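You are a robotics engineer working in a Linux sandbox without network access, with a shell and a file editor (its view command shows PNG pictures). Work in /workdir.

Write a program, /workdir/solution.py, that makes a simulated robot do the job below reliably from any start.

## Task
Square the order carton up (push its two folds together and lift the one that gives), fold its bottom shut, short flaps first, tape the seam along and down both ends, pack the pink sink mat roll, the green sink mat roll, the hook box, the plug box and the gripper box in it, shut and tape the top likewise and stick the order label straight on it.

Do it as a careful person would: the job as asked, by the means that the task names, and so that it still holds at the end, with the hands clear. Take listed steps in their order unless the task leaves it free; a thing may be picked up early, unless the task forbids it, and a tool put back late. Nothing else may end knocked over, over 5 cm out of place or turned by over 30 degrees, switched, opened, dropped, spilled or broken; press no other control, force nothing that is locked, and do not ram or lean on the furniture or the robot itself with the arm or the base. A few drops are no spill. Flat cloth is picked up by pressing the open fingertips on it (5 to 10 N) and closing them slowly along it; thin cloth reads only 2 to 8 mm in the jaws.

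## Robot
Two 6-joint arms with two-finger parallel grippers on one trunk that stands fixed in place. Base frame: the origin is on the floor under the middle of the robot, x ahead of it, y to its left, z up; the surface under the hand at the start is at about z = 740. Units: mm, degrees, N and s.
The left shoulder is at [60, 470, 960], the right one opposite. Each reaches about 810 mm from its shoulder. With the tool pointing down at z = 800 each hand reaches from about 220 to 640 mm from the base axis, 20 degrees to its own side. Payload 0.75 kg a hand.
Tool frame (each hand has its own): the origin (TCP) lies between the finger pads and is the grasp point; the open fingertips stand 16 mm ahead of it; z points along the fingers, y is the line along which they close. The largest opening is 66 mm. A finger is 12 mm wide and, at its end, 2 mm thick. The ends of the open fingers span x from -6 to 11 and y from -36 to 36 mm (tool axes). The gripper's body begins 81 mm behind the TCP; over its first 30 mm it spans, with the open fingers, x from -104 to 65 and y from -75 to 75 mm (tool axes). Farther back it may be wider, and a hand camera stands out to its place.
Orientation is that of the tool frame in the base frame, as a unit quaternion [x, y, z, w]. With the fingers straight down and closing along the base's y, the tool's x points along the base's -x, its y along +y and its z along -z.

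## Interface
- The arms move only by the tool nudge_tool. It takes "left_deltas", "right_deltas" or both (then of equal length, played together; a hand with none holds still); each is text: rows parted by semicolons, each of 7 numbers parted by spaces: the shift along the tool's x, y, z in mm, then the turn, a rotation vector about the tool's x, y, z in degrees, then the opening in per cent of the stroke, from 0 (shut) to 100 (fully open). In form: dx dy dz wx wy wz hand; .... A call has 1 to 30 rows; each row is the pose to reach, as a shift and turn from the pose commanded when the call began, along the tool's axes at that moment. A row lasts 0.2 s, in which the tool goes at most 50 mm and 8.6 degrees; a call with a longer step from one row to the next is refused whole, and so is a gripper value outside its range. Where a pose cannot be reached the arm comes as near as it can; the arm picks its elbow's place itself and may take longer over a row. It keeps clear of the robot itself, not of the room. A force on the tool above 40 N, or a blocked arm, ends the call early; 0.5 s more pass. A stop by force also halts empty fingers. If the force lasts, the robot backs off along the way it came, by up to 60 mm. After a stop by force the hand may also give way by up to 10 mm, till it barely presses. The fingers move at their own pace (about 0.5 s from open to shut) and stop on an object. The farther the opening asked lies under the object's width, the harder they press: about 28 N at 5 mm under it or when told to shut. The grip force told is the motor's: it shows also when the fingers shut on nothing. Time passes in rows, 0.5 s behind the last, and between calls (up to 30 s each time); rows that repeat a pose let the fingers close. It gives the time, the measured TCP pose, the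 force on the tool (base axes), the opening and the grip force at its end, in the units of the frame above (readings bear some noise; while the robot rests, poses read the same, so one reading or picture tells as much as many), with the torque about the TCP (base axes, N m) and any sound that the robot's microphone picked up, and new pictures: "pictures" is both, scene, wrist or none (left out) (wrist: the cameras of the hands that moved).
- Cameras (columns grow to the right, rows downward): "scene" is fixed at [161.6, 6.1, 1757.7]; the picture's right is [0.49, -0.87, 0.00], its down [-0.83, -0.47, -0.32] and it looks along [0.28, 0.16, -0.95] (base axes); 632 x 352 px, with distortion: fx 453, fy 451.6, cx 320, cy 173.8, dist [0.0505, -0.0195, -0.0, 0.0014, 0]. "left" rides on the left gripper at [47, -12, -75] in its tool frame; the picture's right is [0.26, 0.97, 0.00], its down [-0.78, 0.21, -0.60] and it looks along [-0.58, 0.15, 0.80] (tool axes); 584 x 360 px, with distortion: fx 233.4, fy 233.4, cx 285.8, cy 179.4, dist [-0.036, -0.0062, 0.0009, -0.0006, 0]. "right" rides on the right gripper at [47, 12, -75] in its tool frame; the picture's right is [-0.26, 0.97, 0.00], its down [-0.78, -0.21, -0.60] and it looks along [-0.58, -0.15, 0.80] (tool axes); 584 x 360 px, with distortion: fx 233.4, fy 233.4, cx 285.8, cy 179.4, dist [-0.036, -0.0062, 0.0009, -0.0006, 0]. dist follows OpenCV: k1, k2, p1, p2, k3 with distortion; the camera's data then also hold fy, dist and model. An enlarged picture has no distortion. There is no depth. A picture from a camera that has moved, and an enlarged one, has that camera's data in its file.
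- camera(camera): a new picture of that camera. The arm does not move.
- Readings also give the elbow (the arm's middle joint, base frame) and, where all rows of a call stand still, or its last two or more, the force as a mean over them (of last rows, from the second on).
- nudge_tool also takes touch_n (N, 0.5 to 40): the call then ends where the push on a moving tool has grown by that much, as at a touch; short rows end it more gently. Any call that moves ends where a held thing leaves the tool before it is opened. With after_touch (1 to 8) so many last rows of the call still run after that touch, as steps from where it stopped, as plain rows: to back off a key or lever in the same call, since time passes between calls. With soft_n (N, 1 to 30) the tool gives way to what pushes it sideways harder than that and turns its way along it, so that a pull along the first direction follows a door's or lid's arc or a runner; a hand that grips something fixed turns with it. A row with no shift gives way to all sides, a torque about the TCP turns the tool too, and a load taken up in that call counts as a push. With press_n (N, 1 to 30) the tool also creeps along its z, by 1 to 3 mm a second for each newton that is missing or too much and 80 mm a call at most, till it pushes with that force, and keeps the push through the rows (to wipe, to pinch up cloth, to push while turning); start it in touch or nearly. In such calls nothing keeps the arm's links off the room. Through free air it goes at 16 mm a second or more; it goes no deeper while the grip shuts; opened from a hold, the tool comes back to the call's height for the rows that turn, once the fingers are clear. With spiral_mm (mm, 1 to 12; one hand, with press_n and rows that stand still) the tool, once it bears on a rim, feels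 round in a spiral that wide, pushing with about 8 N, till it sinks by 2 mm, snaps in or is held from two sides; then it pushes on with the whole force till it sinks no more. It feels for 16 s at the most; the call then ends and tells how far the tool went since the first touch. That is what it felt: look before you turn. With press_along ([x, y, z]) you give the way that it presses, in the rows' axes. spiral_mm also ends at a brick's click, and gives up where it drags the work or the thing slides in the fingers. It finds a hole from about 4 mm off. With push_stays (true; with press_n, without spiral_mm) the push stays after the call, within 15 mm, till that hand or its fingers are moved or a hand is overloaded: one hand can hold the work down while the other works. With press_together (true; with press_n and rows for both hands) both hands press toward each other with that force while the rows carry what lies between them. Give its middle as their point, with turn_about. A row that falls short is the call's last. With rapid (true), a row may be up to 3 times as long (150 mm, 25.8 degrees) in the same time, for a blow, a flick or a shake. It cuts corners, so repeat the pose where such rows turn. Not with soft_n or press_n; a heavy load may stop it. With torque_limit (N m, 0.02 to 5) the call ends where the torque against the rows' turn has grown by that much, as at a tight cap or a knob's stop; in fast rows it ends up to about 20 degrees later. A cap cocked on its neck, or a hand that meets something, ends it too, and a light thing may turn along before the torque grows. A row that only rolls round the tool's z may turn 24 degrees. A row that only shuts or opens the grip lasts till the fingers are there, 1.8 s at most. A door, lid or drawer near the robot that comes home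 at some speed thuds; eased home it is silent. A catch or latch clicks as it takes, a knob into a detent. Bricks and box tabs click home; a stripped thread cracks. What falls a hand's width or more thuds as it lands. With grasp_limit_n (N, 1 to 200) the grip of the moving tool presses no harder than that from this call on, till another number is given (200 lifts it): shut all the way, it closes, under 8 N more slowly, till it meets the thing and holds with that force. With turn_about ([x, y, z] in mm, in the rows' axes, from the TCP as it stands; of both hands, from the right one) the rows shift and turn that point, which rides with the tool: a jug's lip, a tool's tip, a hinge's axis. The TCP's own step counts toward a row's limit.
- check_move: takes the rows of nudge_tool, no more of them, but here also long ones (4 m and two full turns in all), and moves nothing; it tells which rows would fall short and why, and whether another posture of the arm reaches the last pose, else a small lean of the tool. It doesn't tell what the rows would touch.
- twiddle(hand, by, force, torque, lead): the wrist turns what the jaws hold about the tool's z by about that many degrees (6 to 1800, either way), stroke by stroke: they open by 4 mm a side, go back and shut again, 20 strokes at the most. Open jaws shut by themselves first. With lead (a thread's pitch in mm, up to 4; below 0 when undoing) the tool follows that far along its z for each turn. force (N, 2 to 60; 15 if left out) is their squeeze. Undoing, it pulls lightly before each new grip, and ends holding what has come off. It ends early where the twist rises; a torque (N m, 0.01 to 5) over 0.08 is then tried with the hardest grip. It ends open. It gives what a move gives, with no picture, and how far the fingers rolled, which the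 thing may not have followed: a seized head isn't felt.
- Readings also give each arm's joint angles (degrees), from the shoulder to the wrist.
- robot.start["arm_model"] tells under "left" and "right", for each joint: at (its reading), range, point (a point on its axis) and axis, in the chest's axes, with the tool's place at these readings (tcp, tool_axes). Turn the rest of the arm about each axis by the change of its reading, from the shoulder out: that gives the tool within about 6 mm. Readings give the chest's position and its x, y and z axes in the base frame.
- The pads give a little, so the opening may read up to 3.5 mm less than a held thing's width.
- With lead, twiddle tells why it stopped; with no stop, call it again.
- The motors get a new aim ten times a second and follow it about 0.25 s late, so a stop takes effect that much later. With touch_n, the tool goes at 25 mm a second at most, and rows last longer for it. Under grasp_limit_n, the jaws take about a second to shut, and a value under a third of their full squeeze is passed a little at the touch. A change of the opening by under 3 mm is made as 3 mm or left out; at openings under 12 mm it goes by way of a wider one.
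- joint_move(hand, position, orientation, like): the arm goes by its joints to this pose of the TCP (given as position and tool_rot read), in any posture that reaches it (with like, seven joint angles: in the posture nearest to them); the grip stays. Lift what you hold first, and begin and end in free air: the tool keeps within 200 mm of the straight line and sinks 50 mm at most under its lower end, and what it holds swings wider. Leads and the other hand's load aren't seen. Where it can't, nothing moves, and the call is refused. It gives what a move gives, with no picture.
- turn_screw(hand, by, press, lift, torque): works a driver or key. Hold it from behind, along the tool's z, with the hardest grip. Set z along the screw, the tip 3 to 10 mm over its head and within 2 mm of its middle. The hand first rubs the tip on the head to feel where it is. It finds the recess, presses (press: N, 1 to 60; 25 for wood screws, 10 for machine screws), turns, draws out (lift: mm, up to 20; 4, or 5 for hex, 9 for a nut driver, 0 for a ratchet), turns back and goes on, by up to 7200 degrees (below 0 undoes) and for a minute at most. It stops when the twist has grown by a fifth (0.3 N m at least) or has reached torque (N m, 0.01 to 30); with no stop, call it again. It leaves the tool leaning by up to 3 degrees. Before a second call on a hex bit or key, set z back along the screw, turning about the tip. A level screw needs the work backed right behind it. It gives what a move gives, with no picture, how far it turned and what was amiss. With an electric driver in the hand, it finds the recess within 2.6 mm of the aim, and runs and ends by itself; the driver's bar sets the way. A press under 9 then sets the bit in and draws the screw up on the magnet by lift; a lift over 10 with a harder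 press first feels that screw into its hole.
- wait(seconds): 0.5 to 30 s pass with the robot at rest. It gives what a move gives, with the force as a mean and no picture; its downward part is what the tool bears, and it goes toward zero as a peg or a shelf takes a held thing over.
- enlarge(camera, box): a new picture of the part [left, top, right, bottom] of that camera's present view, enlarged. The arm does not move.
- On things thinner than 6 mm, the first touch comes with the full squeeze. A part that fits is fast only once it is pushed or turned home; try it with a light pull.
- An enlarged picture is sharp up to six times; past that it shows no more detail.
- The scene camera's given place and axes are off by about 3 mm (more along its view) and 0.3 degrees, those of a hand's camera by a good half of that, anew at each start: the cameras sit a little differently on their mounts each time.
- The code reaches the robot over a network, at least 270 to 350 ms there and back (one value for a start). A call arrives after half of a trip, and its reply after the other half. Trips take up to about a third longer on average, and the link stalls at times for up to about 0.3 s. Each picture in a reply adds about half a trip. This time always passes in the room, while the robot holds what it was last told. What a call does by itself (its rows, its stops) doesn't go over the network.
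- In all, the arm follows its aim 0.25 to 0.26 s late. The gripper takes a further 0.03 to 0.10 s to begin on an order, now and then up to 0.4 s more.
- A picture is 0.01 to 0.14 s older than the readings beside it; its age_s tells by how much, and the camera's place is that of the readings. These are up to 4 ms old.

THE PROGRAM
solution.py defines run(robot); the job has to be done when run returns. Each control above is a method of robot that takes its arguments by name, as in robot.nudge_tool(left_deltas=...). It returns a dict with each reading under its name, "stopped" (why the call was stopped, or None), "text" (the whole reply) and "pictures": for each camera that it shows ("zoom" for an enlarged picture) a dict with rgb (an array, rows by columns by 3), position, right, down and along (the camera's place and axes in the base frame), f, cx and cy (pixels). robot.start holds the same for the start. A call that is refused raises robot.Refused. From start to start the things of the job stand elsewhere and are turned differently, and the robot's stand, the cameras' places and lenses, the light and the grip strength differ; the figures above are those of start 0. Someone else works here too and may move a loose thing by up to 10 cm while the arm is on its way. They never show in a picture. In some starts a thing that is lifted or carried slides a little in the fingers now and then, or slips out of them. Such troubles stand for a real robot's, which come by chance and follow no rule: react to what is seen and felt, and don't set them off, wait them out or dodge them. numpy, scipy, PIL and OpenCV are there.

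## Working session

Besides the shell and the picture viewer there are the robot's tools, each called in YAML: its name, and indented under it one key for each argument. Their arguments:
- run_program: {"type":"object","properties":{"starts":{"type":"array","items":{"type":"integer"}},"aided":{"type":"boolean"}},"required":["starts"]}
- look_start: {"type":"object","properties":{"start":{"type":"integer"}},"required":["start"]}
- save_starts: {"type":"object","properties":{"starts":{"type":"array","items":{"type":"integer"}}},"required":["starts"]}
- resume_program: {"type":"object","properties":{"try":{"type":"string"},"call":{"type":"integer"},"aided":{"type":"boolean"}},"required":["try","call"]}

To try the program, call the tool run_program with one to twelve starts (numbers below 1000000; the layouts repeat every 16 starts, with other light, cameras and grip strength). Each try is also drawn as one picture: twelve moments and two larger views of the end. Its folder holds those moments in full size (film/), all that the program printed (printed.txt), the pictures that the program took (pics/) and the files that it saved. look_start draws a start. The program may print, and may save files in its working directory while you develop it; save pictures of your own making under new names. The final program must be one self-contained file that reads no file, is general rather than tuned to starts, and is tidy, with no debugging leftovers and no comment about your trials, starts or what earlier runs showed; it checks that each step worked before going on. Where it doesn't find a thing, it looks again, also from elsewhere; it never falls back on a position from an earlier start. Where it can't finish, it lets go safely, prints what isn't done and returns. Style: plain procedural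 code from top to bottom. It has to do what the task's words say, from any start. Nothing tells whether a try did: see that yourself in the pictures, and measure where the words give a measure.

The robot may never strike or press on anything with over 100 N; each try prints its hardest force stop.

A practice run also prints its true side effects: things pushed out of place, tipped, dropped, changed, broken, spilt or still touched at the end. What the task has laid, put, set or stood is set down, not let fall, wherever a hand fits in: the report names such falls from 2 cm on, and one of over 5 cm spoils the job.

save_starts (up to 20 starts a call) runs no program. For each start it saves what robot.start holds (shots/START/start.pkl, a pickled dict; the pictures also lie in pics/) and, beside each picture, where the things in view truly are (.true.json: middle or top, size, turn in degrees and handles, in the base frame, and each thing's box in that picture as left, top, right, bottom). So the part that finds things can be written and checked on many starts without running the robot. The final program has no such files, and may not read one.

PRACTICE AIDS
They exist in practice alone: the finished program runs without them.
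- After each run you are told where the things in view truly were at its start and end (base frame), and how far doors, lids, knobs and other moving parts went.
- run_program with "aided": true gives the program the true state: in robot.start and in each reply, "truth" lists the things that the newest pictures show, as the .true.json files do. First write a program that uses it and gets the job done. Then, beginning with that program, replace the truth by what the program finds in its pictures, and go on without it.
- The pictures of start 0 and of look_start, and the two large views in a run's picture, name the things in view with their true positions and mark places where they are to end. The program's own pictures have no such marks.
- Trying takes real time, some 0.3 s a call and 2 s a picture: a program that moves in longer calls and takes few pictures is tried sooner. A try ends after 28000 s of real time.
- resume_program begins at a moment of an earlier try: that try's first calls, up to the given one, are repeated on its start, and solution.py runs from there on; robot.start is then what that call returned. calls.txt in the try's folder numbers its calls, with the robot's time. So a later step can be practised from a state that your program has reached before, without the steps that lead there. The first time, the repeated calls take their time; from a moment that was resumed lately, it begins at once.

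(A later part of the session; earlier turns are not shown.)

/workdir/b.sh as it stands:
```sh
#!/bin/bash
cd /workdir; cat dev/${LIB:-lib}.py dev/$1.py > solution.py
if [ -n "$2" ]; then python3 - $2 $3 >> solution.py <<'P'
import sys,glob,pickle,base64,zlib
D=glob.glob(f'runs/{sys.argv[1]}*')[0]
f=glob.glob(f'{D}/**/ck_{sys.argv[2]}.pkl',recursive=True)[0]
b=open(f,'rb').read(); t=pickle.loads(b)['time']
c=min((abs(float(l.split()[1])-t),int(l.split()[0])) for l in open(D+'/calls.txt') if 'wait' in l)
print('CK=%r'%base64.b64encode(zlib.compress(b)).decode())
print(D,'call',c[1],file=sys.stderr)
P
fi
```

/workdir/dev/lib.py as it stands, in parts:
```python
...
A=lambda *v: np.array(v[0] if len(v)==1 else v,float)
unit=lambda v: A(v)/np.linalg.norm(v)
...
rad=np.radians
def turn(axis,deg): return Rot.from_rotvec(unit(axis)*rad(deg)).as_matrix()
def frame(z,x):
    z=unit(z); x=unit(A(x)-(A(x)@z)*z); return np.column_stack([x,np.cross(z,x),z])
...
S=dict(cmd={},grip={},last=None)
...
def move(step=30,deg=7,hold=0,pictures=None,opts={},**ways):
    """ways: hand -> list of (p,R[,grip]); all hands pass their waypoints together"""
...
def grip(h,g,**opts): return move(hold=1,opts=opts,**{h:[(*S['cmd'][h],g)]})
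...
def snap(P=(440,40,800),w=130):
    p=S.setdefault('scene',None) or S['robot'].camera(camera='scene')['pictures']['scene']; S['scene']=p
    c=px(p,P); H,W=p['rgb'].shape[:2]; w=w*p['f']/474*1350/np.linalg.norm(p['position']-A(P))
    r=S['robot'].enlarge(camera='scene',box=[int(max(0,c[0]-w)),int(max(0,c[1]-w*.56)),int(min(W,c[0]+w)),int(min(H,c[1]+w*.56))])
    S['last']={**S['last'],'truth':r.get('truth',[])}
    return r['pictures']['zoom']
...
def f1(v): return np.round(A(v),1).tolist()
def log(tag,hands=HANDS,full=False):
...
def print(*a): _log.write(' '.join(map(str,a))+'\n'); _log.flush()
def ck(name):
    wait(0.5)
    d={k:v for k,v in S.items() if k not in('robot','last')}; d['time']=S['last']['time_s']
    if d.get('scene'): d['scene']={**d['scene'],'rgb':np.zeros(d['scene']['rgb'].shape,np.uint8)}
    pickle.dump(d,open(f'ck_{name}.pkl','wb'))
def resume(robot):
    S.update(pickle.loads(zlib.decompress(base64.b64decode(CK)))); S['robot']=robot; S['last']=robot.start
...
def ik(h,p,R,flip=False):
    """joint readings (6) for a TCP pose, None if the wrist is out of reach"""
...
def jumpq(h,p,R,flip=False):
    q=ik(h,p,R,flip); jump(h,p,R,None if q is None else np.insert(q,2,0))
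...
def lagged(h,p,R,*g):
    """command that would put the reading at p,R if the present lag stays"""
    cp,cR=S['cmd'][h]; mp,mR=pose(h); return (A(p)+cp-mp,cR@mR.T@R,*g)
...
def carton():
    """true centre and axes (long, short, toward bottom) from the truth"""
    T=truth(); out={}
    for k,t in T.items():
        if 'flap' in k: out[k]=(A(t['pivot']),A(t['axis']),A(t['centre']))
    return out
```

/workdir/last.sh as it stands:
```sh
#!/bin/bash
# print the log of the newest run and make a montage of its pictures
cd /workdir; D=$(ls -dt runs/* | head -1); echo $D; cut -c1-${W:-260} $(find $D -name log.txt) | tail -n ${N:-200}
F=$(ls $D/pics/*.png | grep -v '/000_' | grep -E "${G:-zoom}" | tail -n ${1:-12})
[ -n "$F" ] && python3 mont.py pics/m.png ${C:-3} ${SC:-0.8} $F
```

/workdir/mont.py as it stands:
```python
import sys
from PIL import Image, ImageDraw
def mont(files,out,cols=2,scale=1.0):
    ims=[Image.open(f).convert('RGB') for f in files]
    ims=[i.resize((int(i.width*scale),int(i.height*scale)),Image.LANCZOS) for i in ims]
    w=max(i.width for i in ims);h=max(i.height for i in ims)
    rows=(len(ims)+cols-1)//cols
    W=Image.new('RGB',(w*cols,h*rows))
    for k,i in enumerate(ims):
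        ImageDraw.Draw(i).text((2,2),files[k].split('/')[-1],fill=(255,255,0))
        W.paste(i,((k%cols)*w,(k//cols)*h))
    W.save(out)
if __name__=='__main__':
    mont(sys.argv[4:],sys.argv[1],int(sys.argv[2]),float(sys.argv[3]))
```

View /workdir/runs/013_start15/film.png

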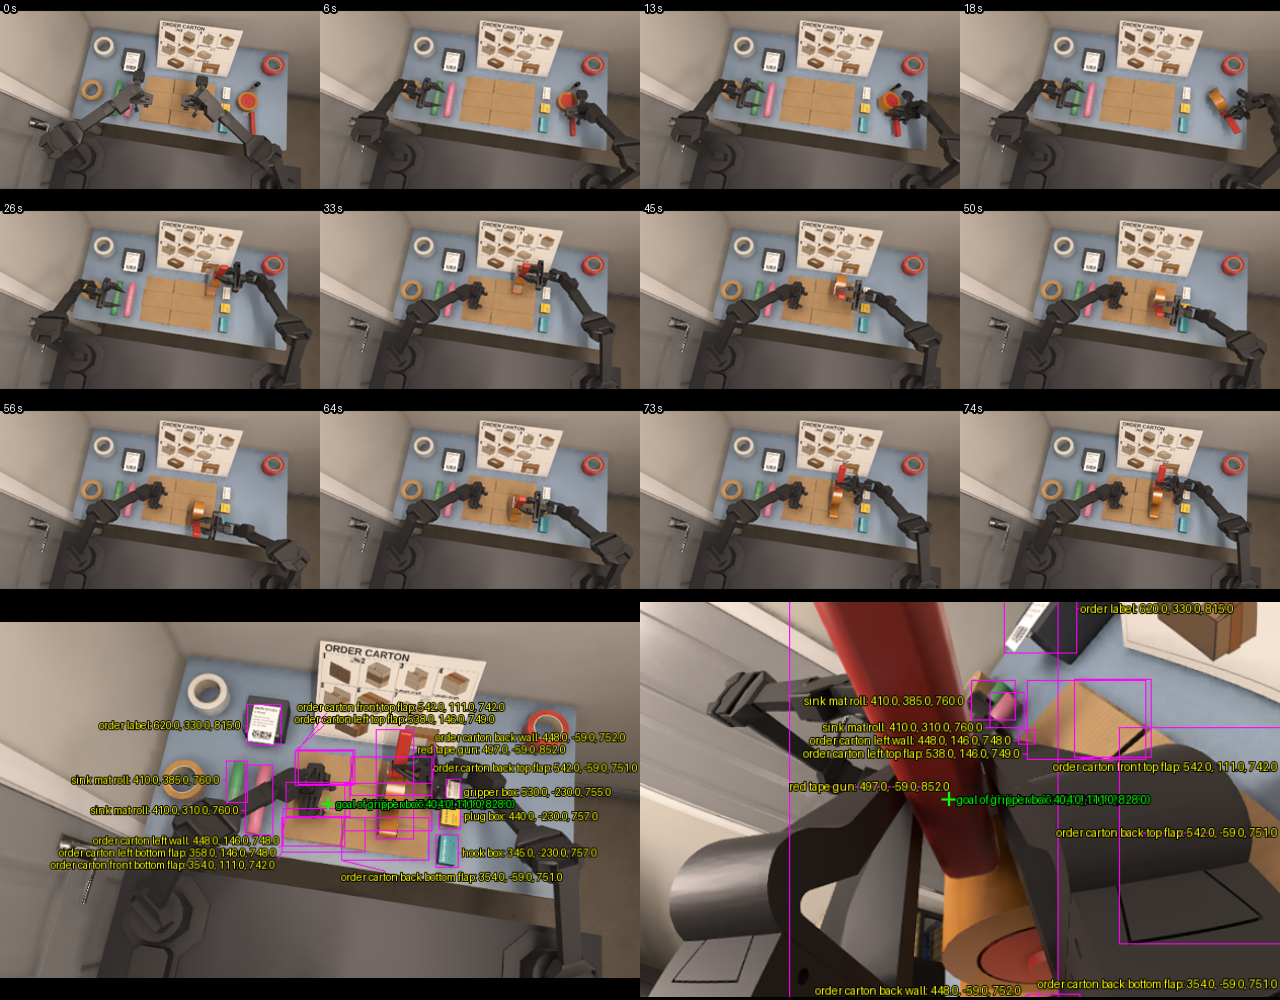

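```bash
cd /workdir; ls pics; for r in 002 003 004 005 011; do echo $r; ls runs/$r*/pics | grep png | tr '\n' ' '; echo; done; cat $(find runs/012* -name log.txt) | cut -c1-230 | tail -16
```

```text
all0.png
all1.png
m.png
o.png
o5.png
o7.png
002
000_left.png 000_right.png 000_scene.png 
003
000_left.png 000_right.png 000_scene.png 003_scene.png 004_zoom.png 005_zoom.png 006_zoom.png 007_zoom.png 008_zoom.png 009_zoom.png 010_zoom.png 011_zoom.png 012_zoom.png 
004
000_left.png 000_right.png 000_scene.png 003_right.png 004_zoom.png 005_zoom.png 008_right.png 009_zoom.png 010_zoom.png 012_right.png 013_zoom.png 016_right.png 017_zoom.png 018_zoom.png 019_right.png 023_left.png 024_zoom.png 026_left.png 027_zoom.png 
005
000_left.png 000_right.png 000_scene.png 005_zoom.png 007_zoom.png 011_zoom.png 013_zoom.png 
011
000_left.png 000_right.png 000_scene.png 009_scene.png 010_zoom.png 012_zoom.png 015_zoom.png 018_zoom.png 019_left.png 
up t=27.7 | r p=[550, -59, 965] e=[-3, -3, -23] F=[-7, -3, -2] w=21.8 || bato=0 bawa=178 frbo=0 frto=0 lebo=0 lewa=2 in=[395, 120, 828],-90.0
     rot err [0.3, -2.0, 1.8] T [-0.06, 0.03, 0.09] {'centre': [565.0, -61.0, 910.0], 'yaw': 170.0, 'tilt': 90, 'handles': [[551.0, -62.0, 1004.0]]} handle in tool [38.6, 0.1, -4.5] centre [-54.8, 17.0, -0.3]
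z780 t=35.8 | r p=[523, -58, 963] e=[3, -2, -8] F=[5, 1, 4] w=21.8 || babo=0 bawa=178 frbo=0 frto=0 lebo=0 leto=0 lewa=2 in=[402, 113, 828],-90.0
     rot err [-0.1, -0.1, 1.9] T [-0.11, 0.38, -0.03] {'centre': [546.0, -61.0, 912.0], 'yaw': 0.0, 'tilt': 90, 'handles': [[517.0, -61.0, 1002.0]]} handle in tool [39.5, -0.3, -3.4] centre [-53.6, 15.7, -3.3]
z765 t=37.4 | r p=[522, -57, 963] e=[2, -1, 7] F=[1, 0, 10] w=21.8 || babo=0 bawa=178 frbo=0 frto=0 lebo=0 leto=0 lewa=2 in=[402, 113, 828],-90.0
     rot err [-0.5, 0.9, 0.6] T [-0.15, 0.5, -0.01] {'centre': [546.0, -61.0, 912.0], 'yaw': 0.0, 'tilt': 90, 'handles': [[515.0, -61.0, 1002.0]]} handle in tool [40.1, -0.8, -3.4] centre [-53.7, 15.2, -4.8]
z750 t=39.0 | r p=[523, -57, 962] e=[3, -1, 21] F=[-2, -1, 18] w=21.8 || babo=0 bawa=178 frbo=0 frto=0 lebo=0 leto=0 lewa=2 in=[402, 113, 828],-90.0
     rot err [-0.9, 2.5, 0.4] T [-0.09, 0.6, -0.03] {'centre': [546.0, -61.0, 912.0], 'yaw': -2.0, 'tilt': 90, 'handles': [[516.0, -60.0, 1002.0]]} handle in tool [40.7, -0.1, -1.7] centre [-52.9, 14.5, -6.4]
x500 t=42.8 | r p=[472, -56, 956] e=[5, 0, 18] F=[1, 1, 13] w=21.8 || babo=0 bawa=178 frbo=0 frto=0 lebo=0 leto=0 lewa=2 in=[402, 112, 828],-90.0
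     rot err [-1.2, 2.0, -1.7] T [0.06, -0.45, -0.08] {'centre': [506.0, -61.0, 915.0], 'yaw': -2.0, 'tilt': 90, 'handles': [[454.0, -59.0, 995.0]]} handle in tool [42.5, -1.9, -2.0] centre [-50.9, 16.9, -6.8]
x480 t=44.6 | r p=[453, -56, 950] e=[6, 0, 12] F=[4, 3, 10] w=23.0 || babo=0 bawa=178 frbo=0 frto=0 lebo=0 leto=0 lewa=2 in=[402, 112, 828],-90.0
     rot err [-0.7, 1.5, -2.0] T [0.11, -0.74, 0.07] {'centre': [491.0, -61.0, 914.0], 'yaw': -1.0, 'tilt': 90, 'handles': [[431.0, -60.0, 988.0]]} handle in tool [43.3, -5.9, -2.5] centre [-47.8, 22.0, -5.5]
x440 t=47.2 | r p=[416, -59, 944] e=[10, -3, 6] F=[5, 2, 8] w=24.2 || babo=0 bawa=178 frbo=0 frto=0 lebo=0 leto=0 lewa=2 in=[402, 112, 828],-90.0
     rot err [-1.0, 0.6, -2.0] T [-0.01, -0.96, -0.01] {'centre': [457.0, -64.0, 911.0], 'yaw': -2.0, 'tilt': 90, 'handles': [[392.0, -62.0, 980.0]]} handle in tool [42.9, -8.9, -2.9] centre [-45.4, 25.5, -5.2]
x400 t=49.8 | r p=[376, -58, 944] e=[9, -2, 6] F=[5, 2, 7] w=24.2 || babo=0 bawa=178 frbo=0 frto=0 lebo=0 leto=0 lewa=2 in=[402, 112, 828],-90.0
     rot err [-1.0, 0.7, -1.9] T [-0.01, -0.92, 0.02] {'centre': [417.0, -63.0, 911.0], 'yaw': -2.0, 'tilt': 90, 'handles': [[351.0, -62.0, 980.0]]} handle in tool [43.1, -9.4, -3.6] centre [-45.5, 26.2, -5.0]
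```

```bash
cd /workdir; R=runs/004_start15/pics; python3 mont.py pics/m.png 3 0.9 $R/003_right.png $R/004_zoom.png $R/005_zoom.png $R/009_zoom.png $R/010_zoom.png $R/013_zoom.png $R/017_zoom.png $R/018_zoom.png runs/012*/pics/035_zoom.png
```

```text
(no output)
```

View /workdir/pics/m.png

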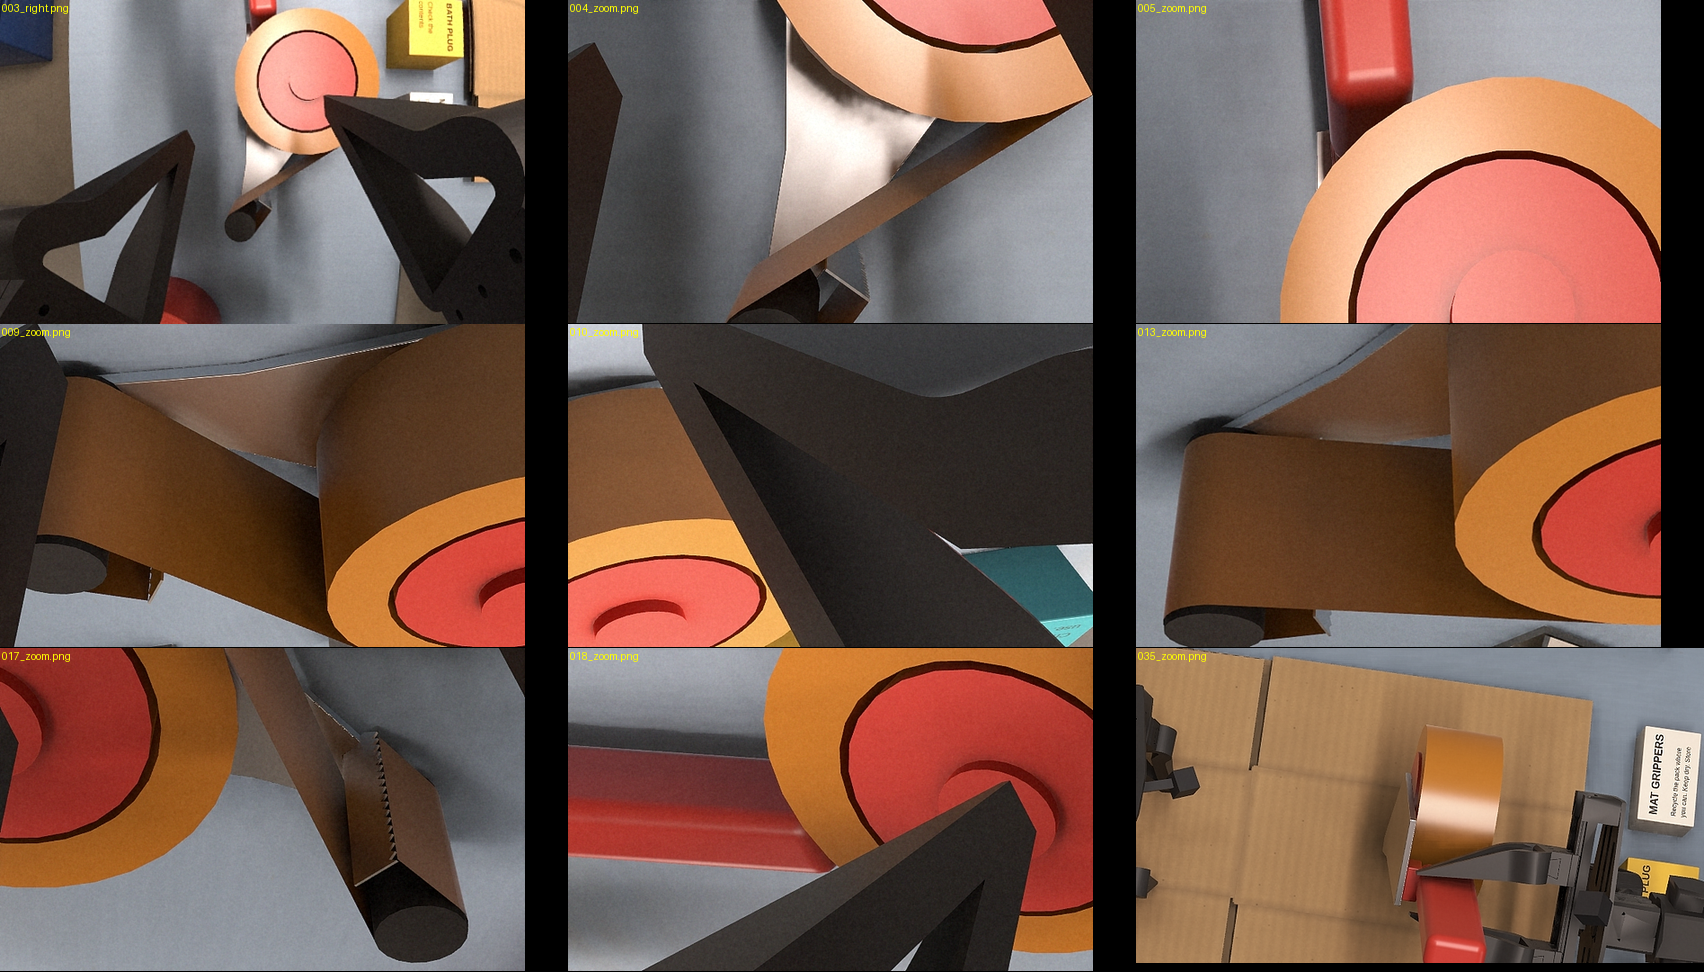

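```bash
cd /workdir
cat > dev/e5.py <<'E'
def run(robot):
    resume(robot)
    snap(); c=carton(); print({k:[f1(a) for a in v] for k,v in c.items()})
    piv,ax,cen=c['back bottom flap']; d=unit(cen-piv); ax=ax*np.sign(ax[1]); n=np.cross(ax,d)
    M0=np.column_stack([d,ax,n]); print(M0)       # carton frame: d toward bottom, ax along, n out of back wall
    C0=piv-50*d-85*n
    zt=unit(-d*np.cos(rad(30))+ax*np.sin(rad(30)))
    R0=frame(zt,-ax); P0=piv+60*d
    print(ik('right',P0,R0),ik('right',P0,R0,True))
    jumpq('left',[300,330,1000],frame([0,-.5,-1],-Y))
    jumpq('right',P0-60*zt+A(0,0,8),R0); log('pre')
    move(step=12,hold=1,right=[lagged('right',P0,R0,70)]); log('at')
    grip('right',0); log('grip'); snap()
    M1=np.column_stack([Z,X,-Y])*A(1,1,1)
    if np.linalg.det(M1)<0: M1[:,1]*=-1
    pl=M0.T@(P0-C0); Rl=M0.T@R0
    Mt=turn(Y,90)@M0
    for k in range(1,7):
        t=k/6
        M=turn(Z,-90*t)@turn(Y,90*t)@M0
        h=max(abs(M[2,0])*137+abs(M[2,2])*87+abs(M[2,1])*120,0)
        C=A(C0[0]+(410-C0[0])*t,C0[1]*(1-t),740+h+10)
        move(step=15,deg=5,right=[(C+M@pl,M@Rl)]); snap(); log(f'k{k}',['right']); print(S['last']['right_joint angles'],S['last']['right_wrist_torque'])
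    ck('d')
E
./b.sh e5 010 c
```

```text
runs/010_start15 call 52
```

resume_program:
  try: "010_start15"
  call: 52
  aided: true

```text
start 15: the program crashed; ended at 94 s after 1 calls; force stops 0; side effects: none; picture: runs/015_start15/film.png
truly, at the start (base frame, mm): sink mat roll middle [410.0, 310.0, 760.0], turned 0.0 degrees; order carton inside top [395.0, 120.0, 828.0], turned -90.0 degrees; sink mat roll middle [410.0, 385.0, 760.0], turned 0.0 degrees; hook box middle [345.0, -230.0, 757.0], turned 0.0 degrees; plug box middle [440.0, -230.0, 757.0], turned 0.0 degrees; gripper box middle [530.0, -230.0, 755.0], turned 0.0 degrees; order label middle [620.0, 330.0, 815.0], turned -90.0 degrees; order carton left bottom flap middle [350.0, 155.0, 749.0], turned to 0.0 degrees (shut 90.0, open 0.0); order carton back bottom flap middle [346.0, -50.0, 752.0], turned to 0.0 degrees (shut 90.0, open 0.0); order carton left wall middle [440.0, 155.0, 749.0], turned to 2.0 degrees (shut 90.0, open 0.0); order carton front bottom flap middle [346.0, 120.0, 742.0], turned to 0.0 degrees (shut 90.0, open 0.0); order carton back wall middle [440.0, -50.0, 752.0], turned to 178.0 degrees (shut 90.0, open 0.0); order carton left top flap middle [530.0, 155.0, 749.0], turned to 0.0 degrees (shut 90.0, open 0.0); order carton back top flap middle [534.0, -50.0, 752.0], turned to 0.0 degrees (shut 90.0, open 0.0); order carton front top flap middle [534.0, 120.0, 742.0], turned to 0.0 degrees (shut 90.0, open 0.0); label feeder middle [646.0, 330.0, 777.0], turned -90.0 degrees
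truly, at the end (base frame, mm): sink mat roll middle [413.0, 302.0, 760.0], turned 0.0 degrees; sink mat roll middle [410.0, 385.0, 760.0], turned 0.0 degrees; hook box middle [345.0, -230.0, 757.0], turned 0.0 degrees; plug box middle [440.0, -230.0, 757.0], turned 0.0 degrees; gripper box middle [530.0, -230.0, 755.0], turned 0.0 degrees; order label middle [620.0, 330.0, 815.0], turned -90.0 degrees; order carton right wall middle [452.0, -99.0, 829.0], turned to 93.9 degrees (shut 90.0, open 0.0); order carton right bottom flap middle [362.0, -96.0, 828.0], turned to -0.0 degrees (shut 90.0, open 0.0); order carton left wall middle [460.0, 144.0, 828.0], turned to 93.9 degrees (shut 90.0, open 0.0); order carton left bottom flap middle [370.0, 147.0, 828.0], turned to -0.0 degrees (shut 90.0, open 0.0); order carton right top flap middle [542.0, -102.0, 828.0], turned to 0.7 degrees (shut 90.0, open 0.0); red tape gun middle [458.0, -358.0, 769.0], turned 5.0 degrees; order carton left top flap middle [550.0, 141.0, 828.0], turned to -0.0 degrees (shut 90.0, open 0.0); label feeder middle [646.0, 330.0, 777.0], turned -90.0 degrees; stock tape roll middle [430.0, 530.0, 764.0], turned -90.0 degrees; order carton back wall middle [456.0, 28.0, 915.0], turned to 86.1 degrees (shut 90.0, open 0.0)
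truly, parts that move: order carton left bottom flap turns from 90 (shut) to 0 (open) degrees: 0 at the start, 0 to 0 on the way, -0 at the end; order carton back bottom flap turns from 90 (shut) to 0 (open) degrees: 0 at the start, 0 to 0 on the way, 0 at the end; order carton left wall turns from 90 (shut) to 0 (open) degrees: 2 at the start, 2 to 93.9 on the way, 93.9 at the end; order carton front bottom flap turns from 90 (shut) to 0 (open) degrees: 0 at the start, 0 to 0 on the way, 0 at the end; order carton back wall turns from 90 (shut) to 0 (open) degrees: 178 at the start, 86.1 to 178 on the way, 86.1 at the end; order carton left top flap turns from 90 (shut) to 0 (open) degrees: 0 at the start, 0 to 0 on the way, -0 at the end; order carton back top flap turns from 90 (shut) to 0 (open) degrees: 0 at the start, 0 to 0 on the way, 0 at the end; order carton front top flap turns from 90 (shut) to 0 (open) degrees: 0 at the start, 0 to 0 on the way, 0 at the end
Traceback (most recent call last):
  File "solution.py", line 141, in run
    piv,ax,cen=c['back bottom flap']; d=unit(cen-piv); ax=ax*np.sign(ax[1]); n=np.cross(ax,d)
               ~^^^^^^^^^^^^^^^^^^^^
KeyError: 'back bottom flap'
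```

```bash
cd /workdir; C=4 SC=0.6 ./last.sh
```

```text
runs/015_start15
{'right bottom flap': [[405.0, -98.0, 828.0], [0.0, -0.1, -1.0], [362.0, -96.0, 828.0]], 'left bottom flap': [[413.0, 146.0, 828.0], [0.0, 0.1, 1.0], [370.0, 147.0, 828.0]], 'right top flap': [[498.0, -101.0, 828.0], [0.0, 0.1, 1.0], [542.0, -102.0, 828.0]], '
```

View /workdir/pics/m.png

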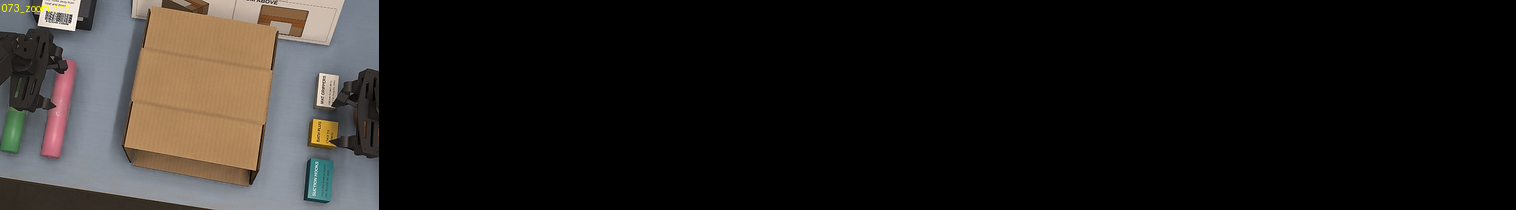

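```bash
cd /workdir; python3 - <<'E'
s=open('dev/e5.py').read()
s=s.replace("    snap(); c=carton(); print({k:[f1(a) for a in v] for k,v in c.items()})\n    piv,ax,cen=c['back bottom flap']; d=unit(cen-piv); ax=ax*np.sign(ax[1]); n=np.cross(ax,d)\n","    piv=A(405.5,30,915); d=turn(Z,-2)@-X; ax=turn(Z,-2)@Y; n=np.cross(ax,d)\n")
open('dev/e5.py','w').write(s)
E
./b.sh e5 010 c
```

```text
runs/010_start15 call 52
```

resume_program:
  try: "010_start15"
  call: 52
  aided: true

```text
start 15: the program ran to its end; ended at 118 s after 18 calls; force stops 0; side effects: none; picture: runs/016_start15/film.png
truly, at the start (base frame, mm): sink mat roll middle [410.0, 310.0, 760.0], turned 0.0 degrees; order carton inside top [395.0, 120.0, 828.0], turned -90.0 degrees; sink mat roll middle [410.0, 385.0, 760.0], turned 0.0 degrees; hook box middle [345.0, -230.0, 757.0], turned 0.0 degrees; plug box middle [440.0, -230.0, 757.0], turned 0.0 degrees; gripper box middle [530.0, -230.0, 755.0], turned 0.0 degrees; order label middle [620.0, 330.0, 815.0], turned -90.0 degrees; order carton left bottom flap middle [350.0, 155.0, 749.0], turned to 0.0 degrees (shut 90.0, open 0.0); order carton back bottom flap middle [346.0, -50.0, 752.0], turned to 0.0 degrees (shut 90.0, open 0.0); order carton left wall middle [440.0, 155.0, 749.0], turned to 2.0 degrees (shut 90.0, open 0.0); order carton front bottom flap middle [346.0, 120.0, 742.0], turned to 0.0 degrees (shut 90.0, open 0.0); order carton back wall middle [440.0, -50.0, 752.0], turned to 178.0 degrees (shut 90.0, open 0.0); order carton left top flap middle [530.0, 155.0, 749.0], turned to 0.0 degrees (shut 90.0, open 0.0); order carton back top flap middle [534.0, -50.0, 752.0], turned to 0.0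 degrees (shut 90.0, open 0.0); order carton front top flap middle [534.0, 120.0, 742.0], turned to 0.0 degrees (shut 90.0, open 0.0); label feeder middle [646.0, 330.0, 777.0], turned -90.0 degrees
truly, at the end (base frame, mm): order carton middle [441.0, 79.0, 742.0], turned -119.0 degrees; sink mat roll middle [413.0, 302.0, 760.0], turned 0.0 degrees; sink mat roll middle [410.0, 385.0, 760.0], turned 0.0 degrees; hook box middle [345.0, -230.0, 757.0], turned 0.0 degrees; plug box middle [440.0, -230.0, 757.0], turned 0.0 degrees; gripper box middle [530.0, -230.0, 755.0], turned 0.0 degrees; order label middle [620.0, 330.0, 815.0], turned -90.0 degrees; order carton right top flap middle [465.0, -66.0, 828.0], turned to 0.7 degrees (shut 90.0, open 0.0); order carton right wall middle [386.0, -23.0, 829.0], turned to 94.0 degrees (shut 90.0, open 0.0); order carton back top flap middle [530.0, 44.0, 915.0], turned to 0.0 degrees (shut 90.0, open 0.0); order carton back wall middle [447.0, 89.0, 915.0], turned to 86.0 degrees (shut 90.0, open 0.0); order carton right bottom flap middle [307.0, 21.0, 828.0], turned to 1.5 degrees (shut 90.0, open 0.0); order carton back bottom flap middle [365.0, 134.0, 915.0], turned to 0.0 degrees (shut 90.0, open 0.0); order carton left bottom flap middle [424.0, 234.0, 828.0], turned to -0.0 degrees (shut 90.0, open 0.0); order carton front top flap middle [524.0, 34.0, 742.0], turned to 0.0 degrees (shut 90.0, open 0.0); order carton left wall middle [503.0, 191.0, 828.0], turned to 94.0 degrees (shut 90.0, open 0.0)
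truly, parts that move: order carton left bottom flap turns from 90 (shut) to 0 (open) degrees: 0 at the start, 0 to 0 on the way, -0 at the end; order carton back bottom flap turns from 90 (shut) to 0 (open) degrees: 0 at the start, 0 to 0 on the way, 0 at the end; order carton left wall turns from 90 (shut) to 0 (open) degrees: 2 at the start, 2 to 110 on the way, 94 at the end; order carton front bottom flap turns from 90 (shut) to 0 (open) degrees: 0 at the start, 0 to 1.2 on the way, 1 at the end; order carton back wall turns from 90 (shut) to 0 (open) degrees: 178 at the start, 70 to 178 on the way, 86 at the end; order carton left top flap turns from 90 (shut) to 0 (open) degrees: 0 at the start, 0 to 0 on the way, -0 at the end; order carton back top flap turns from 90 (shut) to 0 (open) degrees: 0 at the start, 0 to 0 on the way, 0 at the end; order carton front top flap turns from 90 (shut) to 0 (open) degrees: 0 at the start, 0 to 0 on the way, 0 at the end
```

```bash
cd /workdir; C=4 SC=0.6 ./last.sh
```

```text
runs/016_start15
[[-0.99939083  0.0348995   0.        ]
 [ 0.0348995   0.99939083 -0.        ]
 [ 0.          0.          1.        ]]
[  75.02652536   39.97392826  102.11927676 -126.31894607   65.24132357
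   60.32860551] [  75.02652536   39.97392826  102.11927676   53.68105393  -65.24132357
 -119.67139449]
pre t=98.5 | l p=[299, 330, 995] e=[-1, 0, -5] F=[3, -1, 0] w=65.9 | r p=[295, 1, 918] e=[3, -3, -5] F=[0, 1, 2] w=65.9 || babo=0 bato=0 bawa=81 frbo=1 lebo=-0 leto=-0 lewa=99 ribo=1 rito=1 riwa=99
at t=100.6 | l p=[299, 330, 995] e=[-1, 0, -5] F=[3, -1, 0] w=65.9 | r p=[338, 32, 910] e=[-4, -3, -10] F=[-2, -4, 3] w=46.0 || babo=0 bato=0 bawa=70 frbo=1 lebo=-0 leto=-0 lewa=110 ribo=1 rito=1 riwa=110
grip t=102.0 | l p=[299, 330, 995] e=[-1, 0, -5] F=[2, -1, 0] w=65.9 | r p=[340, 32, 909] e=[-3, -3, -11] F=[-2, -4, 2] w=0.0 || babo=0 bato=0 bawa=74 frbo=1 lebo=-0 leto=-0 lewa=106 ribo=1 rito=1 riwa=106
k1 t=104.3 | r p=[368, 45, 954] e=[1, -4, -27] F=[0, -2, -3] w=0.0 || babo=0 bato=0 bawa=84 frbo=1 frto=0 lebo=-0 lewa=96 ribo=1 rito=1 riwa=96
[75.7, 37.5, 0.0, 84.0, -91.1, 58.9, 32.7] [0.04, 0.0, 0.03]
k2 t=106.6 | r p=[393, 48, 1011] e=[-3, 0, -13] F=[-2, -8, -1] w=0.0 || babo=0 bato=0 bawa=86 frbo=1 lebo=-0 leto=-0 lewa=94 ribo=2 rito=1 riwa=94
[73.2, 40.5, 0.0, 58.6, -64.6, 69.6, 13.9] [0.08, -0.06, 0.03]
k3 t=108.9 | r p=[421, 31, 1037] e=[-2, 1, -12] F=[-4, -10, -2] w=0.0 || babo=0 bato=0 bawa=86 frto=0 lebo=-0 leto=-0 lewa=94 ribo=2 rito=1 riwa=94
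[68.4, 51.2, 0.0, 27.1, -49.3, 88.0, 6.0] [0.02, -0.06, -0.02]
k4 t=111.4 | r p=[435, -3, 1034] e=[-3, 2, -19] F=[-1, -2, -1] w=0.0 || babo=0 bato=0 bawa=86 lebo=-0 leto=-0 lewa=94 ribo=2 rito=1 riwa=94
[63.3, 54.6, 0.0, 15.2, -39.1, 98.6, 14.4] [0.02, -0.07, 0.0]
k5 t=113.6 | r p=[435, -43, 1016] e=[0, 4, -21] F=[4, 8, 1] w=0.0 || babo=0 bato=0 bawa=86 lebo=-0 leto=-0 lewa=94 ribo=2 rito=1 riwa=94
[58.6, 38.1, 0.0, 46.5, -29.2, 86.3, 38.3] [-0.11, 0.03, 0.01]
k6 t=115.9 | r p=[412, -83, 983] e=[-2, 2, -18] F=[4, 7, 0] w=0.0 || babo=0 bato=0 bawa=86 frto=0 lebo=-0 lewa=94 ribo=2 rito=1 riwa=94
[56.3, 24.0, 0.0, 75.3, -24.6, 68.4, 61.9] [-0.13, -0.03, 0.05]
```

View /workdir/pics/m.png

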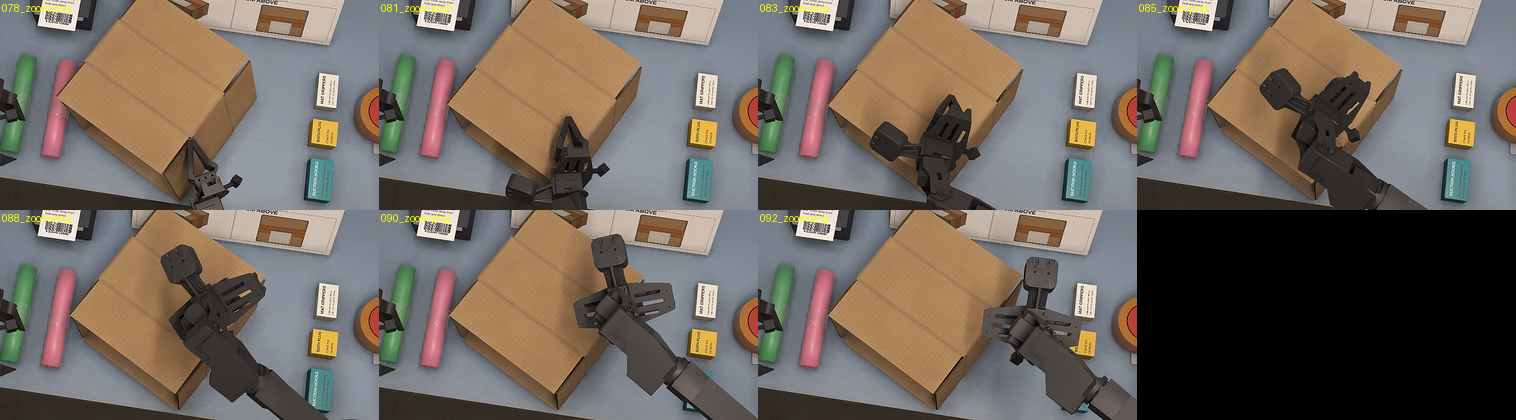

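```bash
cd /workdir; python3 - <<'E'
s=open('dev/e5.py').read()
s=s.replace("    jumpq('right',P0-60*zt+A(0,0,8),R0); log('pre')\n","    move(right=[(S['cmd']['right'][0]+A(0,-60,150),S['cmd']['right'][1])]); jumpq('right',P0-60*zt+A(0,-100,150),R0); move(right=[(P0-60*zt+150*Z,R0),(P0-60*zt+10*Z,R0,100)]); log('pre')\n")
open('dev/e5.py','w').write(s)
E
./b.sh e5 010 c
```

```text
runs/010_start15 call 52
```

resume_program:
  try: "010_start15"
  call: 52
  aided: true

```text
start 15: the program ran to its end; ended at 122 s after 20 calls; force stops 0; side effects: order carton back bottom is still touched; picture: runs/017_start15/film.png
truly, at the start (base frame, mm): sink mat roll middle [410.0, 310.0, 760.0], turned 0.0 degrees; order carton inside top [395.0, 120.0, 828.0], turned -90.0 degrees; sink mat roll middle [410.0, 385.0, 760.0], turned 0.0 degrees; hook box middle [345.0, -230.0, 757.0], turned 0.0 degrees; plug box middle [440.0, -230.0, 757.0], turned 0.0 degrees; gripper box middle [530.0, -230.0, 755.0], turned 0.0 degrees; order label middle [620.0, 330.0, 815.0], turned -90.0 degrees; order carton left bottom flap middle [350.0, 155.0, 749.0], turned to 0.0 degrees (shut 90.0, open 0.0); order carton back bottom flap middle [346.0, -50.0, 752.0], turned to 0.0 degrees (shut 90.0, open 0.0); order carton left wall middle [440.0, 155.0, 749.0], turned to 2.0 degrees (shut 90.0, open 0.0); order carton front bottom flap middle [346.0, 120.0, 742.0], turned to 0.0 degrees (shut 90.0, open 0.0); order carton back wall middle [440.0, -50.0, 752.0], turned to 178.0 degrees (shut 90.0, open 0.0); order carton left top flap middle [530.0, 155.0, 749.0], turned to 0.0 degrees (shut 90.0, open 0.0); order carton back top flap middle [534.0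, -50.0, 752.0], turned to 0.0 degrees (shut 90.0, open 0.0); order carton front top flap middle [534.0, 120.0, 742.0], turned to 0.0 degrees (shut 90.0, open 0.0); label feeder middle [646.0, 330.0, 777.0], turned -90.0 degrees
truly, at the end (base frame, mm): order carton middle [491.0, 77.0, 872.0], turned -168.0 degrees; sink mat roll middle [413.0, 302.0, 760.0], turned 0.0 degrees; order carton inside top [508.0, 1.0, 931.0], turned -168.0 degrees; sink mat roll middle [410.0, 385.0, 760.0], turned 0.0 degrees; hook box middle [345.0, -230.0, 757.0], turned 0.0 degrees; plug box middle [440.0, -230.0, 757.0], turned 0.0 degrees; gripper box middle [530.0, -230.0, 755.0], turned 0.0 degrees; order label middle [620.0, 330.0, 815.0], turned -90.0 degrees; order carton back bottom flap middle [431.0, -66.0, 989.0], turned to 3.6 degrees (shut 90.0, open 0.0); order carton right bottom flap middle [341.0, -13.0, 973.0], turned to -0.0 degrees (shut 90.0, open 0.0); order carton back wall middle [435.0, -85.0, 897.0], turned to 121.7 degrees (shut 90.0, open 0.0); order carton right wall middle [344.0, -29.0, 884.0], turned to 58.3 degrees (shut 90.0, open 0.0); order carton front bottom flap middle [488.0, 92.0, 965.0], turned to 1.2 degrees (shut 90.0, open 0.0); order carton left bottom flap middle [579.0, 36.0, 973.0], turned to -0.0 degrees (shut 90.0, open 0.0); order carton back top flap middle [438.0, -100.0, 805.0], turned to 0.0 degrees (shut 90.0, open 0.0); order carton left wall middle [582.0, 21.0, 885.0], turned to 58.3 degrees (shut 90.0, open 0.0)
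truly, parts that move: order carton left bottom flap turns from 90 (shut) to 0 (open) degrees: 0 at the start, 0 to 0 on the way, -0 at the end; order carton back bottom flap turns from 90 (shut) to 0 (open) degrees: 0 at the start, -3.7 to 3.6 on the way, 3.6 at the end; order carton left wall turns from 90 (shut) to 0 (open) degrees: 2 at the start, 2 to 94.3 on the way, 58.3 at the end; order carton front bottom flap turns from 90 (shut) to 0 (open) degrees: 0 at the start, 0 to 1.2 on the way, 1.2 at the end; order carton back wall turns from 90 (shut) to 0 (open) degrees: 178 at the start, 85.7 to 178 on the way, 121.7 at the end; order carton left top flap turns from 90 (shut) to 0 (open) degrees: 0 at the start, 0 to 0 on the way, -0 at the end; order carton back top flap turns from 90 (shut) to 0 (open) degrees: 0 at the start, 0 to 0 on the way, 0 at the end; order carton front top flap turns from 90 (shut) to 0 (open) degrees: 0 at the start, 0 to 0 on the way, 0 at the end
```

```bash
cd /workdir; C=4 SC=0.6 ./last.sh
```

```text
runs/017_start15
[[-0.99939083  0.0348995   0.        ]
 [ 0.0348995   0.99939083 -0.        ]
 [ 0.          0.          1.        ]]
[  75.02652536   39.97392826  102.11927676 -126.31894607   65.24132357
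   60.32860551] [  75.02652536   39.97392826  102.11927676   53.68105393  -65.24132357
 -119.67139449]
pre t=103.0 | l p=[299, 330, 995] e=[-1, 0, -5] F=[2, 0, 0] w=65.9 | r p=[295, 1, 918] e=[2, -3, -7] F=[1, 0, 1] w=65.9 || babo=0 bato=0 bawa=86 frbo=1 lebo=-0 leto=-0 lewa=94 ribo=-0 rito=1 riwa=94
at t=105.0 | l p=[299, 330, 994] e=[-1, 0, -6] F=[3, -1, 0] w=65.9 | r p=[340, 32, 912] e=[-3, -3, -10] F=[-2, -6, 2] w=46.0 || babo=0 bato=0 bawa=86 frbo=1 lebo=-0 leto=-0 lewa=94 ribo=-0 rito=1 riwa=94
grip t=106.4 | l p=[298, 330, 994] e=[-2, 0, -6] F=[2, -1, 0] w=65.9 | r p=[340, 33, 913] e=[-3, -2, -9] F=[-1, -4, 3] w=2.3 || babo=1 bato=0 bawa=86 frbo=1 lebo=-0 leto=-0 lewa=94 ribo=-0 rito=1 riwa=94
k1 t=108.8 | r p=[366, 48, 956] e=[-1, -2, -25] F=[-1, 0, -2] w=2.7 || babo=-4 bato=0 bawa=101 frbo=1 lebo=-0 leto=-0 lewa=79 ribo=-0 rito=1 riwa=79
[75.9, 37.4, 0.0, 83.7, -91.1, 58.9, 32.6] [0.18, -0.17, 0.15]
k2 t=111.1 | r p=[393, 49, 1012] e=[-4, 0, -13] F=[-3, -8, -1] w=2.3 || babo=-2 bato=0 bawa=103 frbo=1 lebo=-0 lewa=77 ribo=-0 riwa=77 in=[432, 62, 903],-122.0
[73.3, 40.4, 0.0, 58.8, -64.7, 69.5, 13.9] [0.2, -0.13, 0.09]
k3 t=113.5 | r p=[420, 32, 1037] e=[-2, 3, -12] F=[-4, -9, -2] w=2.3 || babo=-2 bato=0 bawa=109 frbo=1 lebo=-0 lewa=71 ribo=-0 riwa=71 in=[459, 66, 930],-137.0
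[68.5, 50.9, 0.0, 27.6, -49.2, 87.4, 6.6] [0.14, -0.22, 0.01]
k4 t=116.0 | r p=[436, -3, 1041] e=[-2, 2, -12] F=[-1, -1, 1] w=2.3 || babo=1 bato=0 bawa=114 frbo=1 lebo=-0 lewa=66 ribo=-0 riwa=66 in=[483, 48, 942],-152.0
[63.3, 54.5, 0.0, 14.3, -39.5, 98.6, 14.2] [0.1, -0.41, 0.07]
k5 t=117.7 | r p=[438, -8, 1034] e=[2, 38, -3] F=[5, 8, 4] w=2.3 || babo=1 bato=0 bawa=110 frbo=1 lebo=-0 lewa=70 ribo=-0 riwa=70 in=[478, 45, 937],-154.0
[62.4, 51.4, 0.0, 21.1, -37.6, 96.4, 19.7] [0.03, -0.37, -0.03]
k6 t=120.0 | r p=[428, -60, 1010] e=[14, 25, 9] F=[3, 6, 4] w=2.3 || babo=4 bato=0 bawa=122 frbo=1 lebo=-0 lewa=58 ribo=-0 riwa=58 in=[508, 1, 931],-168.0
[58.6, 30.1, 0.0, 62.3, -31.1, 76.4, 47.3] [-0.07, 0.0, 0.05]
```

View /workdir/pics/m.png

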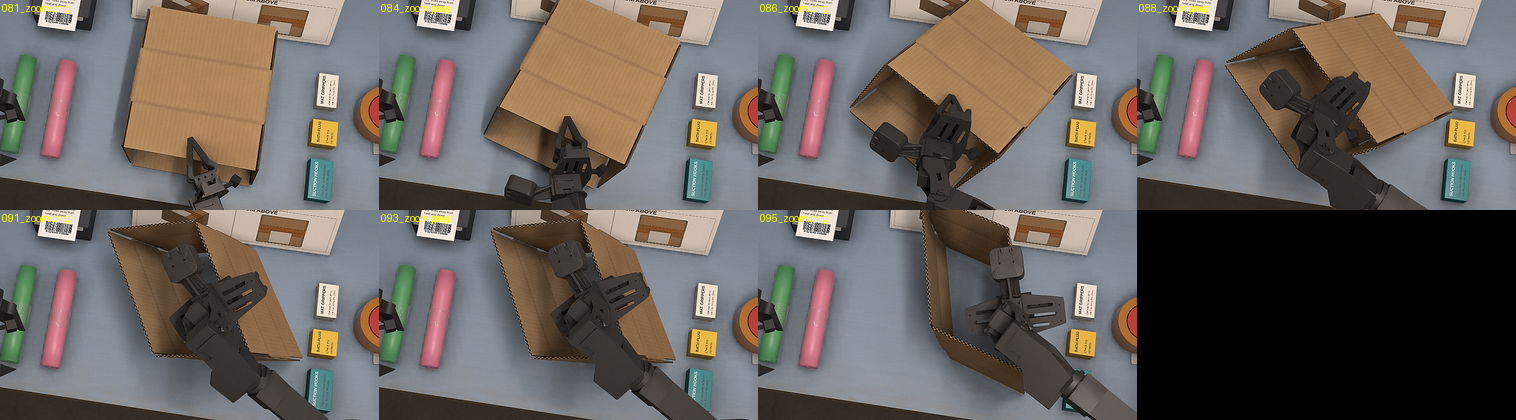

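```bash
cd /workdir
cat > dev/e5.py <<'E'
def run(robot):
    resume(robot)
    piv=A(405.5,30,915); d=turn(Z,-2)@-X; ax=turn(Z,-2)@Y; n=np.cross(ax,d)
    M0=np.column_stack([d,ax,n])
    C0=piv-50*d-85*n
    zt=unit(-d*np.cos(rad(35))+ax*np.sin(rad(35)))
    R0=frame(zt,-ax); P0=piv+62*d-30*ax
    jumpq('left',[300,330,1000],frame([0,-.5,-1],-Y))
    move(right=[(S['cmd']['right'][0]+A(0,-60,150),S['cmd']['right'][1])]); jumpq('right',P0-60*zt+A(0,-100,150),R0); move(right=[(P0-60*zt+150*Z,R0),(P0-60*zt+10*Z,R0,100)]); log('pre')
    move(step=12,hold=1,right=[lagged('right',P0,R0,70)]); log('at')
    grip('right',0); log('grip')
    pl=M0.T@(P0-C0); Rl=M0.T@R0
    for k in range(1,7):
        t=k/6
        M=turn(Y,90*t)@turn(Z,2*t)@M0
        h=max(abs(M[2,0])*137+abs(M[2,2])*87+abs(M[2,1])*120,0)
        C=A(C0[0]+(400-C0[0])*min(1,2*t),C0[1]*(1-t),740+h+14)
        print(ik('right',C+M@pl,M@Rl))
        move(step=15,deg=5,right=[(C+M@pl,M@Rl)]); log(f'k{k}',['right'])
        if k%2==0: snap()
    move(step=8,right=[(C+M@pl-10*Z,M@Rl)]); grip('right',60); move(right=[(S['cmd']['right'][0]-60*(M@Rl)[:,2],M@Rl)])
    snap(); log('up'); print({k:[f1(a) for a in v] for k,v in carton().items()})
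    ck('d')
E
./b.sh e5 010 c
```

```text
runs/010_start15 call 52
```

resume_program:
  try: "010_start15"
  call: 52
  aided: true

```text
start 15: the program ran to its end; ended at 125 s after 20 calls; force stops 3, the hardest at 42 N; side effects: none; picture: runs/018_start15/film.png
truly, at the start (base frame, mm): sink mat roll middle [410.0, 310.0, 760.0], turned 0.0 degrees; order carton inside top [395.0, 120.0, 828.0], turned -90.0 degrees; sink mat roll middle [410.0, 385.0, 760.0], turned 0.0 degrees; hook box middle [345.0, -230.0, 757.0], turned 0.0 degrees; plug box middle [440.0, -230.0, 757.0], turned 0.0 degrees; gripper box middle [530.0, -230.0, 755.0], turned 0.0 degrees; order label middle [620.0, 330.0, 815.0], turned -90.0 degrees; order carton left bottom flap middle [350.0, 155.0, 749.0], turned to 0.0 degrees (shut 90.0, open 0.0); order carton back bottom flap middle [346.0, -50.0, 752.0], turned to 0.0 degrees (shut 90.0, open 0.0); order carton left wall middle [440.0, 155.0, 749.0], turned to 2.0 degrees (shut 90.0, open 0.0); order carton front bottom flap middle [346.0, 120.0, 742.0], turned to 0.0 degrees (shut 90.0, open 0.0); order carton back wall middle [440.0, -50.0, 752.0], turned to 178.0 degrees (shut 90.0, open 0.0); order carton left top flap middle [530.0, 155.0, 749.0], turned to 0.0 degrees (shut 90.0, open 0.0); order carton back top flap middle [534.0, -50.0, 752.0], turned to 0.0 degrees (shut 90.0, open 0.0); order carton front top flap middle [534.0, 120.0, 742.0], turned to 0.0 degrees (shut 90.0, open 0.0); label feeder middle [646.0, 330.0, 777.0], turned -90.0 degrees
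truly, at the end (base frame, mm): order carton middle [314.0, 23.0, 876.0], turned -90.0 degrees; sink mat roll middle [413.0, 302.0, 760.0], turned 0.0 degrees; order carton inside top [400.0, 23.0, 921.0], turned -90.0 degrees; sink mat roll middle [410.0, 385.0, 760.0], turned 0.0 degrees; hook box middle [345.0, -230.0, 757.0], turned 0.0 degrees; plug box middle [440.0, -230.0, 757.0], turned 0.0 degrees; gripper box middle [530.0, -230.0, 755.0], turned 0.0 degrees; order label middle [620.0, 330.0, 815.0], turned -90.0 degrees; order carton back bottom flap middle [485.0, -5.0, 970.0], turned to 0.1 degrees (shut 90.0, open 0.0); order carton right bottom flap middle [399.0, -113.0, 966.0], turned to 0.0 degrees (shut 90.0, open 0.0); order carton back wall middle [485.0, -5.0, 876.0], turned to 99.4 degrees (shut 90.0, open 0.0); order carton right wall middle [399.0, -113.0, 876.0], turned to 80.6 degrees (shut 90.0, open 0.0); order carton front bottom flap middle [314.0, 23.0, 970.0], turned to 1.2 degrees (shut 90.0, open 0.0); order carton left bottom flap middle [400.0, 131.0, 966.0], turned to -0.0 degrees (shut 90.0, open 0.0); order carton back top flap middle [484.0, -5.0, 783.0], turned to 0.9 degrees (shut 90.0, open 0.0); order carton right top flap middle [399.0, -113.0, 787.0], turned to 0.5 degrees (shut 90.0, open 0.0)
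truly, parts that move: order carton left bottom flap turns from 90 (shut) to 0 (open) degrees: 0 at the start, 0 to 0 on the way, -0 at the end; order carton back bottom flap turns from 90 (shut) to 0 (open) degrees: 0 at the start, -12.1 to 1.3 on the way, 0.1 at the end; order carton left wall turns from 90 (shut) to 0 (open) degrees: 2 at the start, 2 to 135 on the way, 80.6 at the end; order carton front bottom flap turns from 90 (shut) to 0 (open) degrees: 0 at the start, 0 to 1.2 on the way, 1.2 at the end; order carton back wall turns from 90 (shut) to 0 (open) degrees: 178 at the start, 45 to 178 on the way, 99.4 at the end; order carton left top flap turns from 90 (shut) to 0 (open) degrees: 0 at the start, 0 to 0 on the way, -0 at the end; order carton back top flap turns from 90 (shut) to 0 (open) degrees: 0 at the start, -0.1 to 0.9 on the way, 0.9 at the end; order carton front top flap turns from 90 (shut) to 0 (open) degrees: 0 at the start, 0 to 3.1 on the way, 3.1 at the end
```

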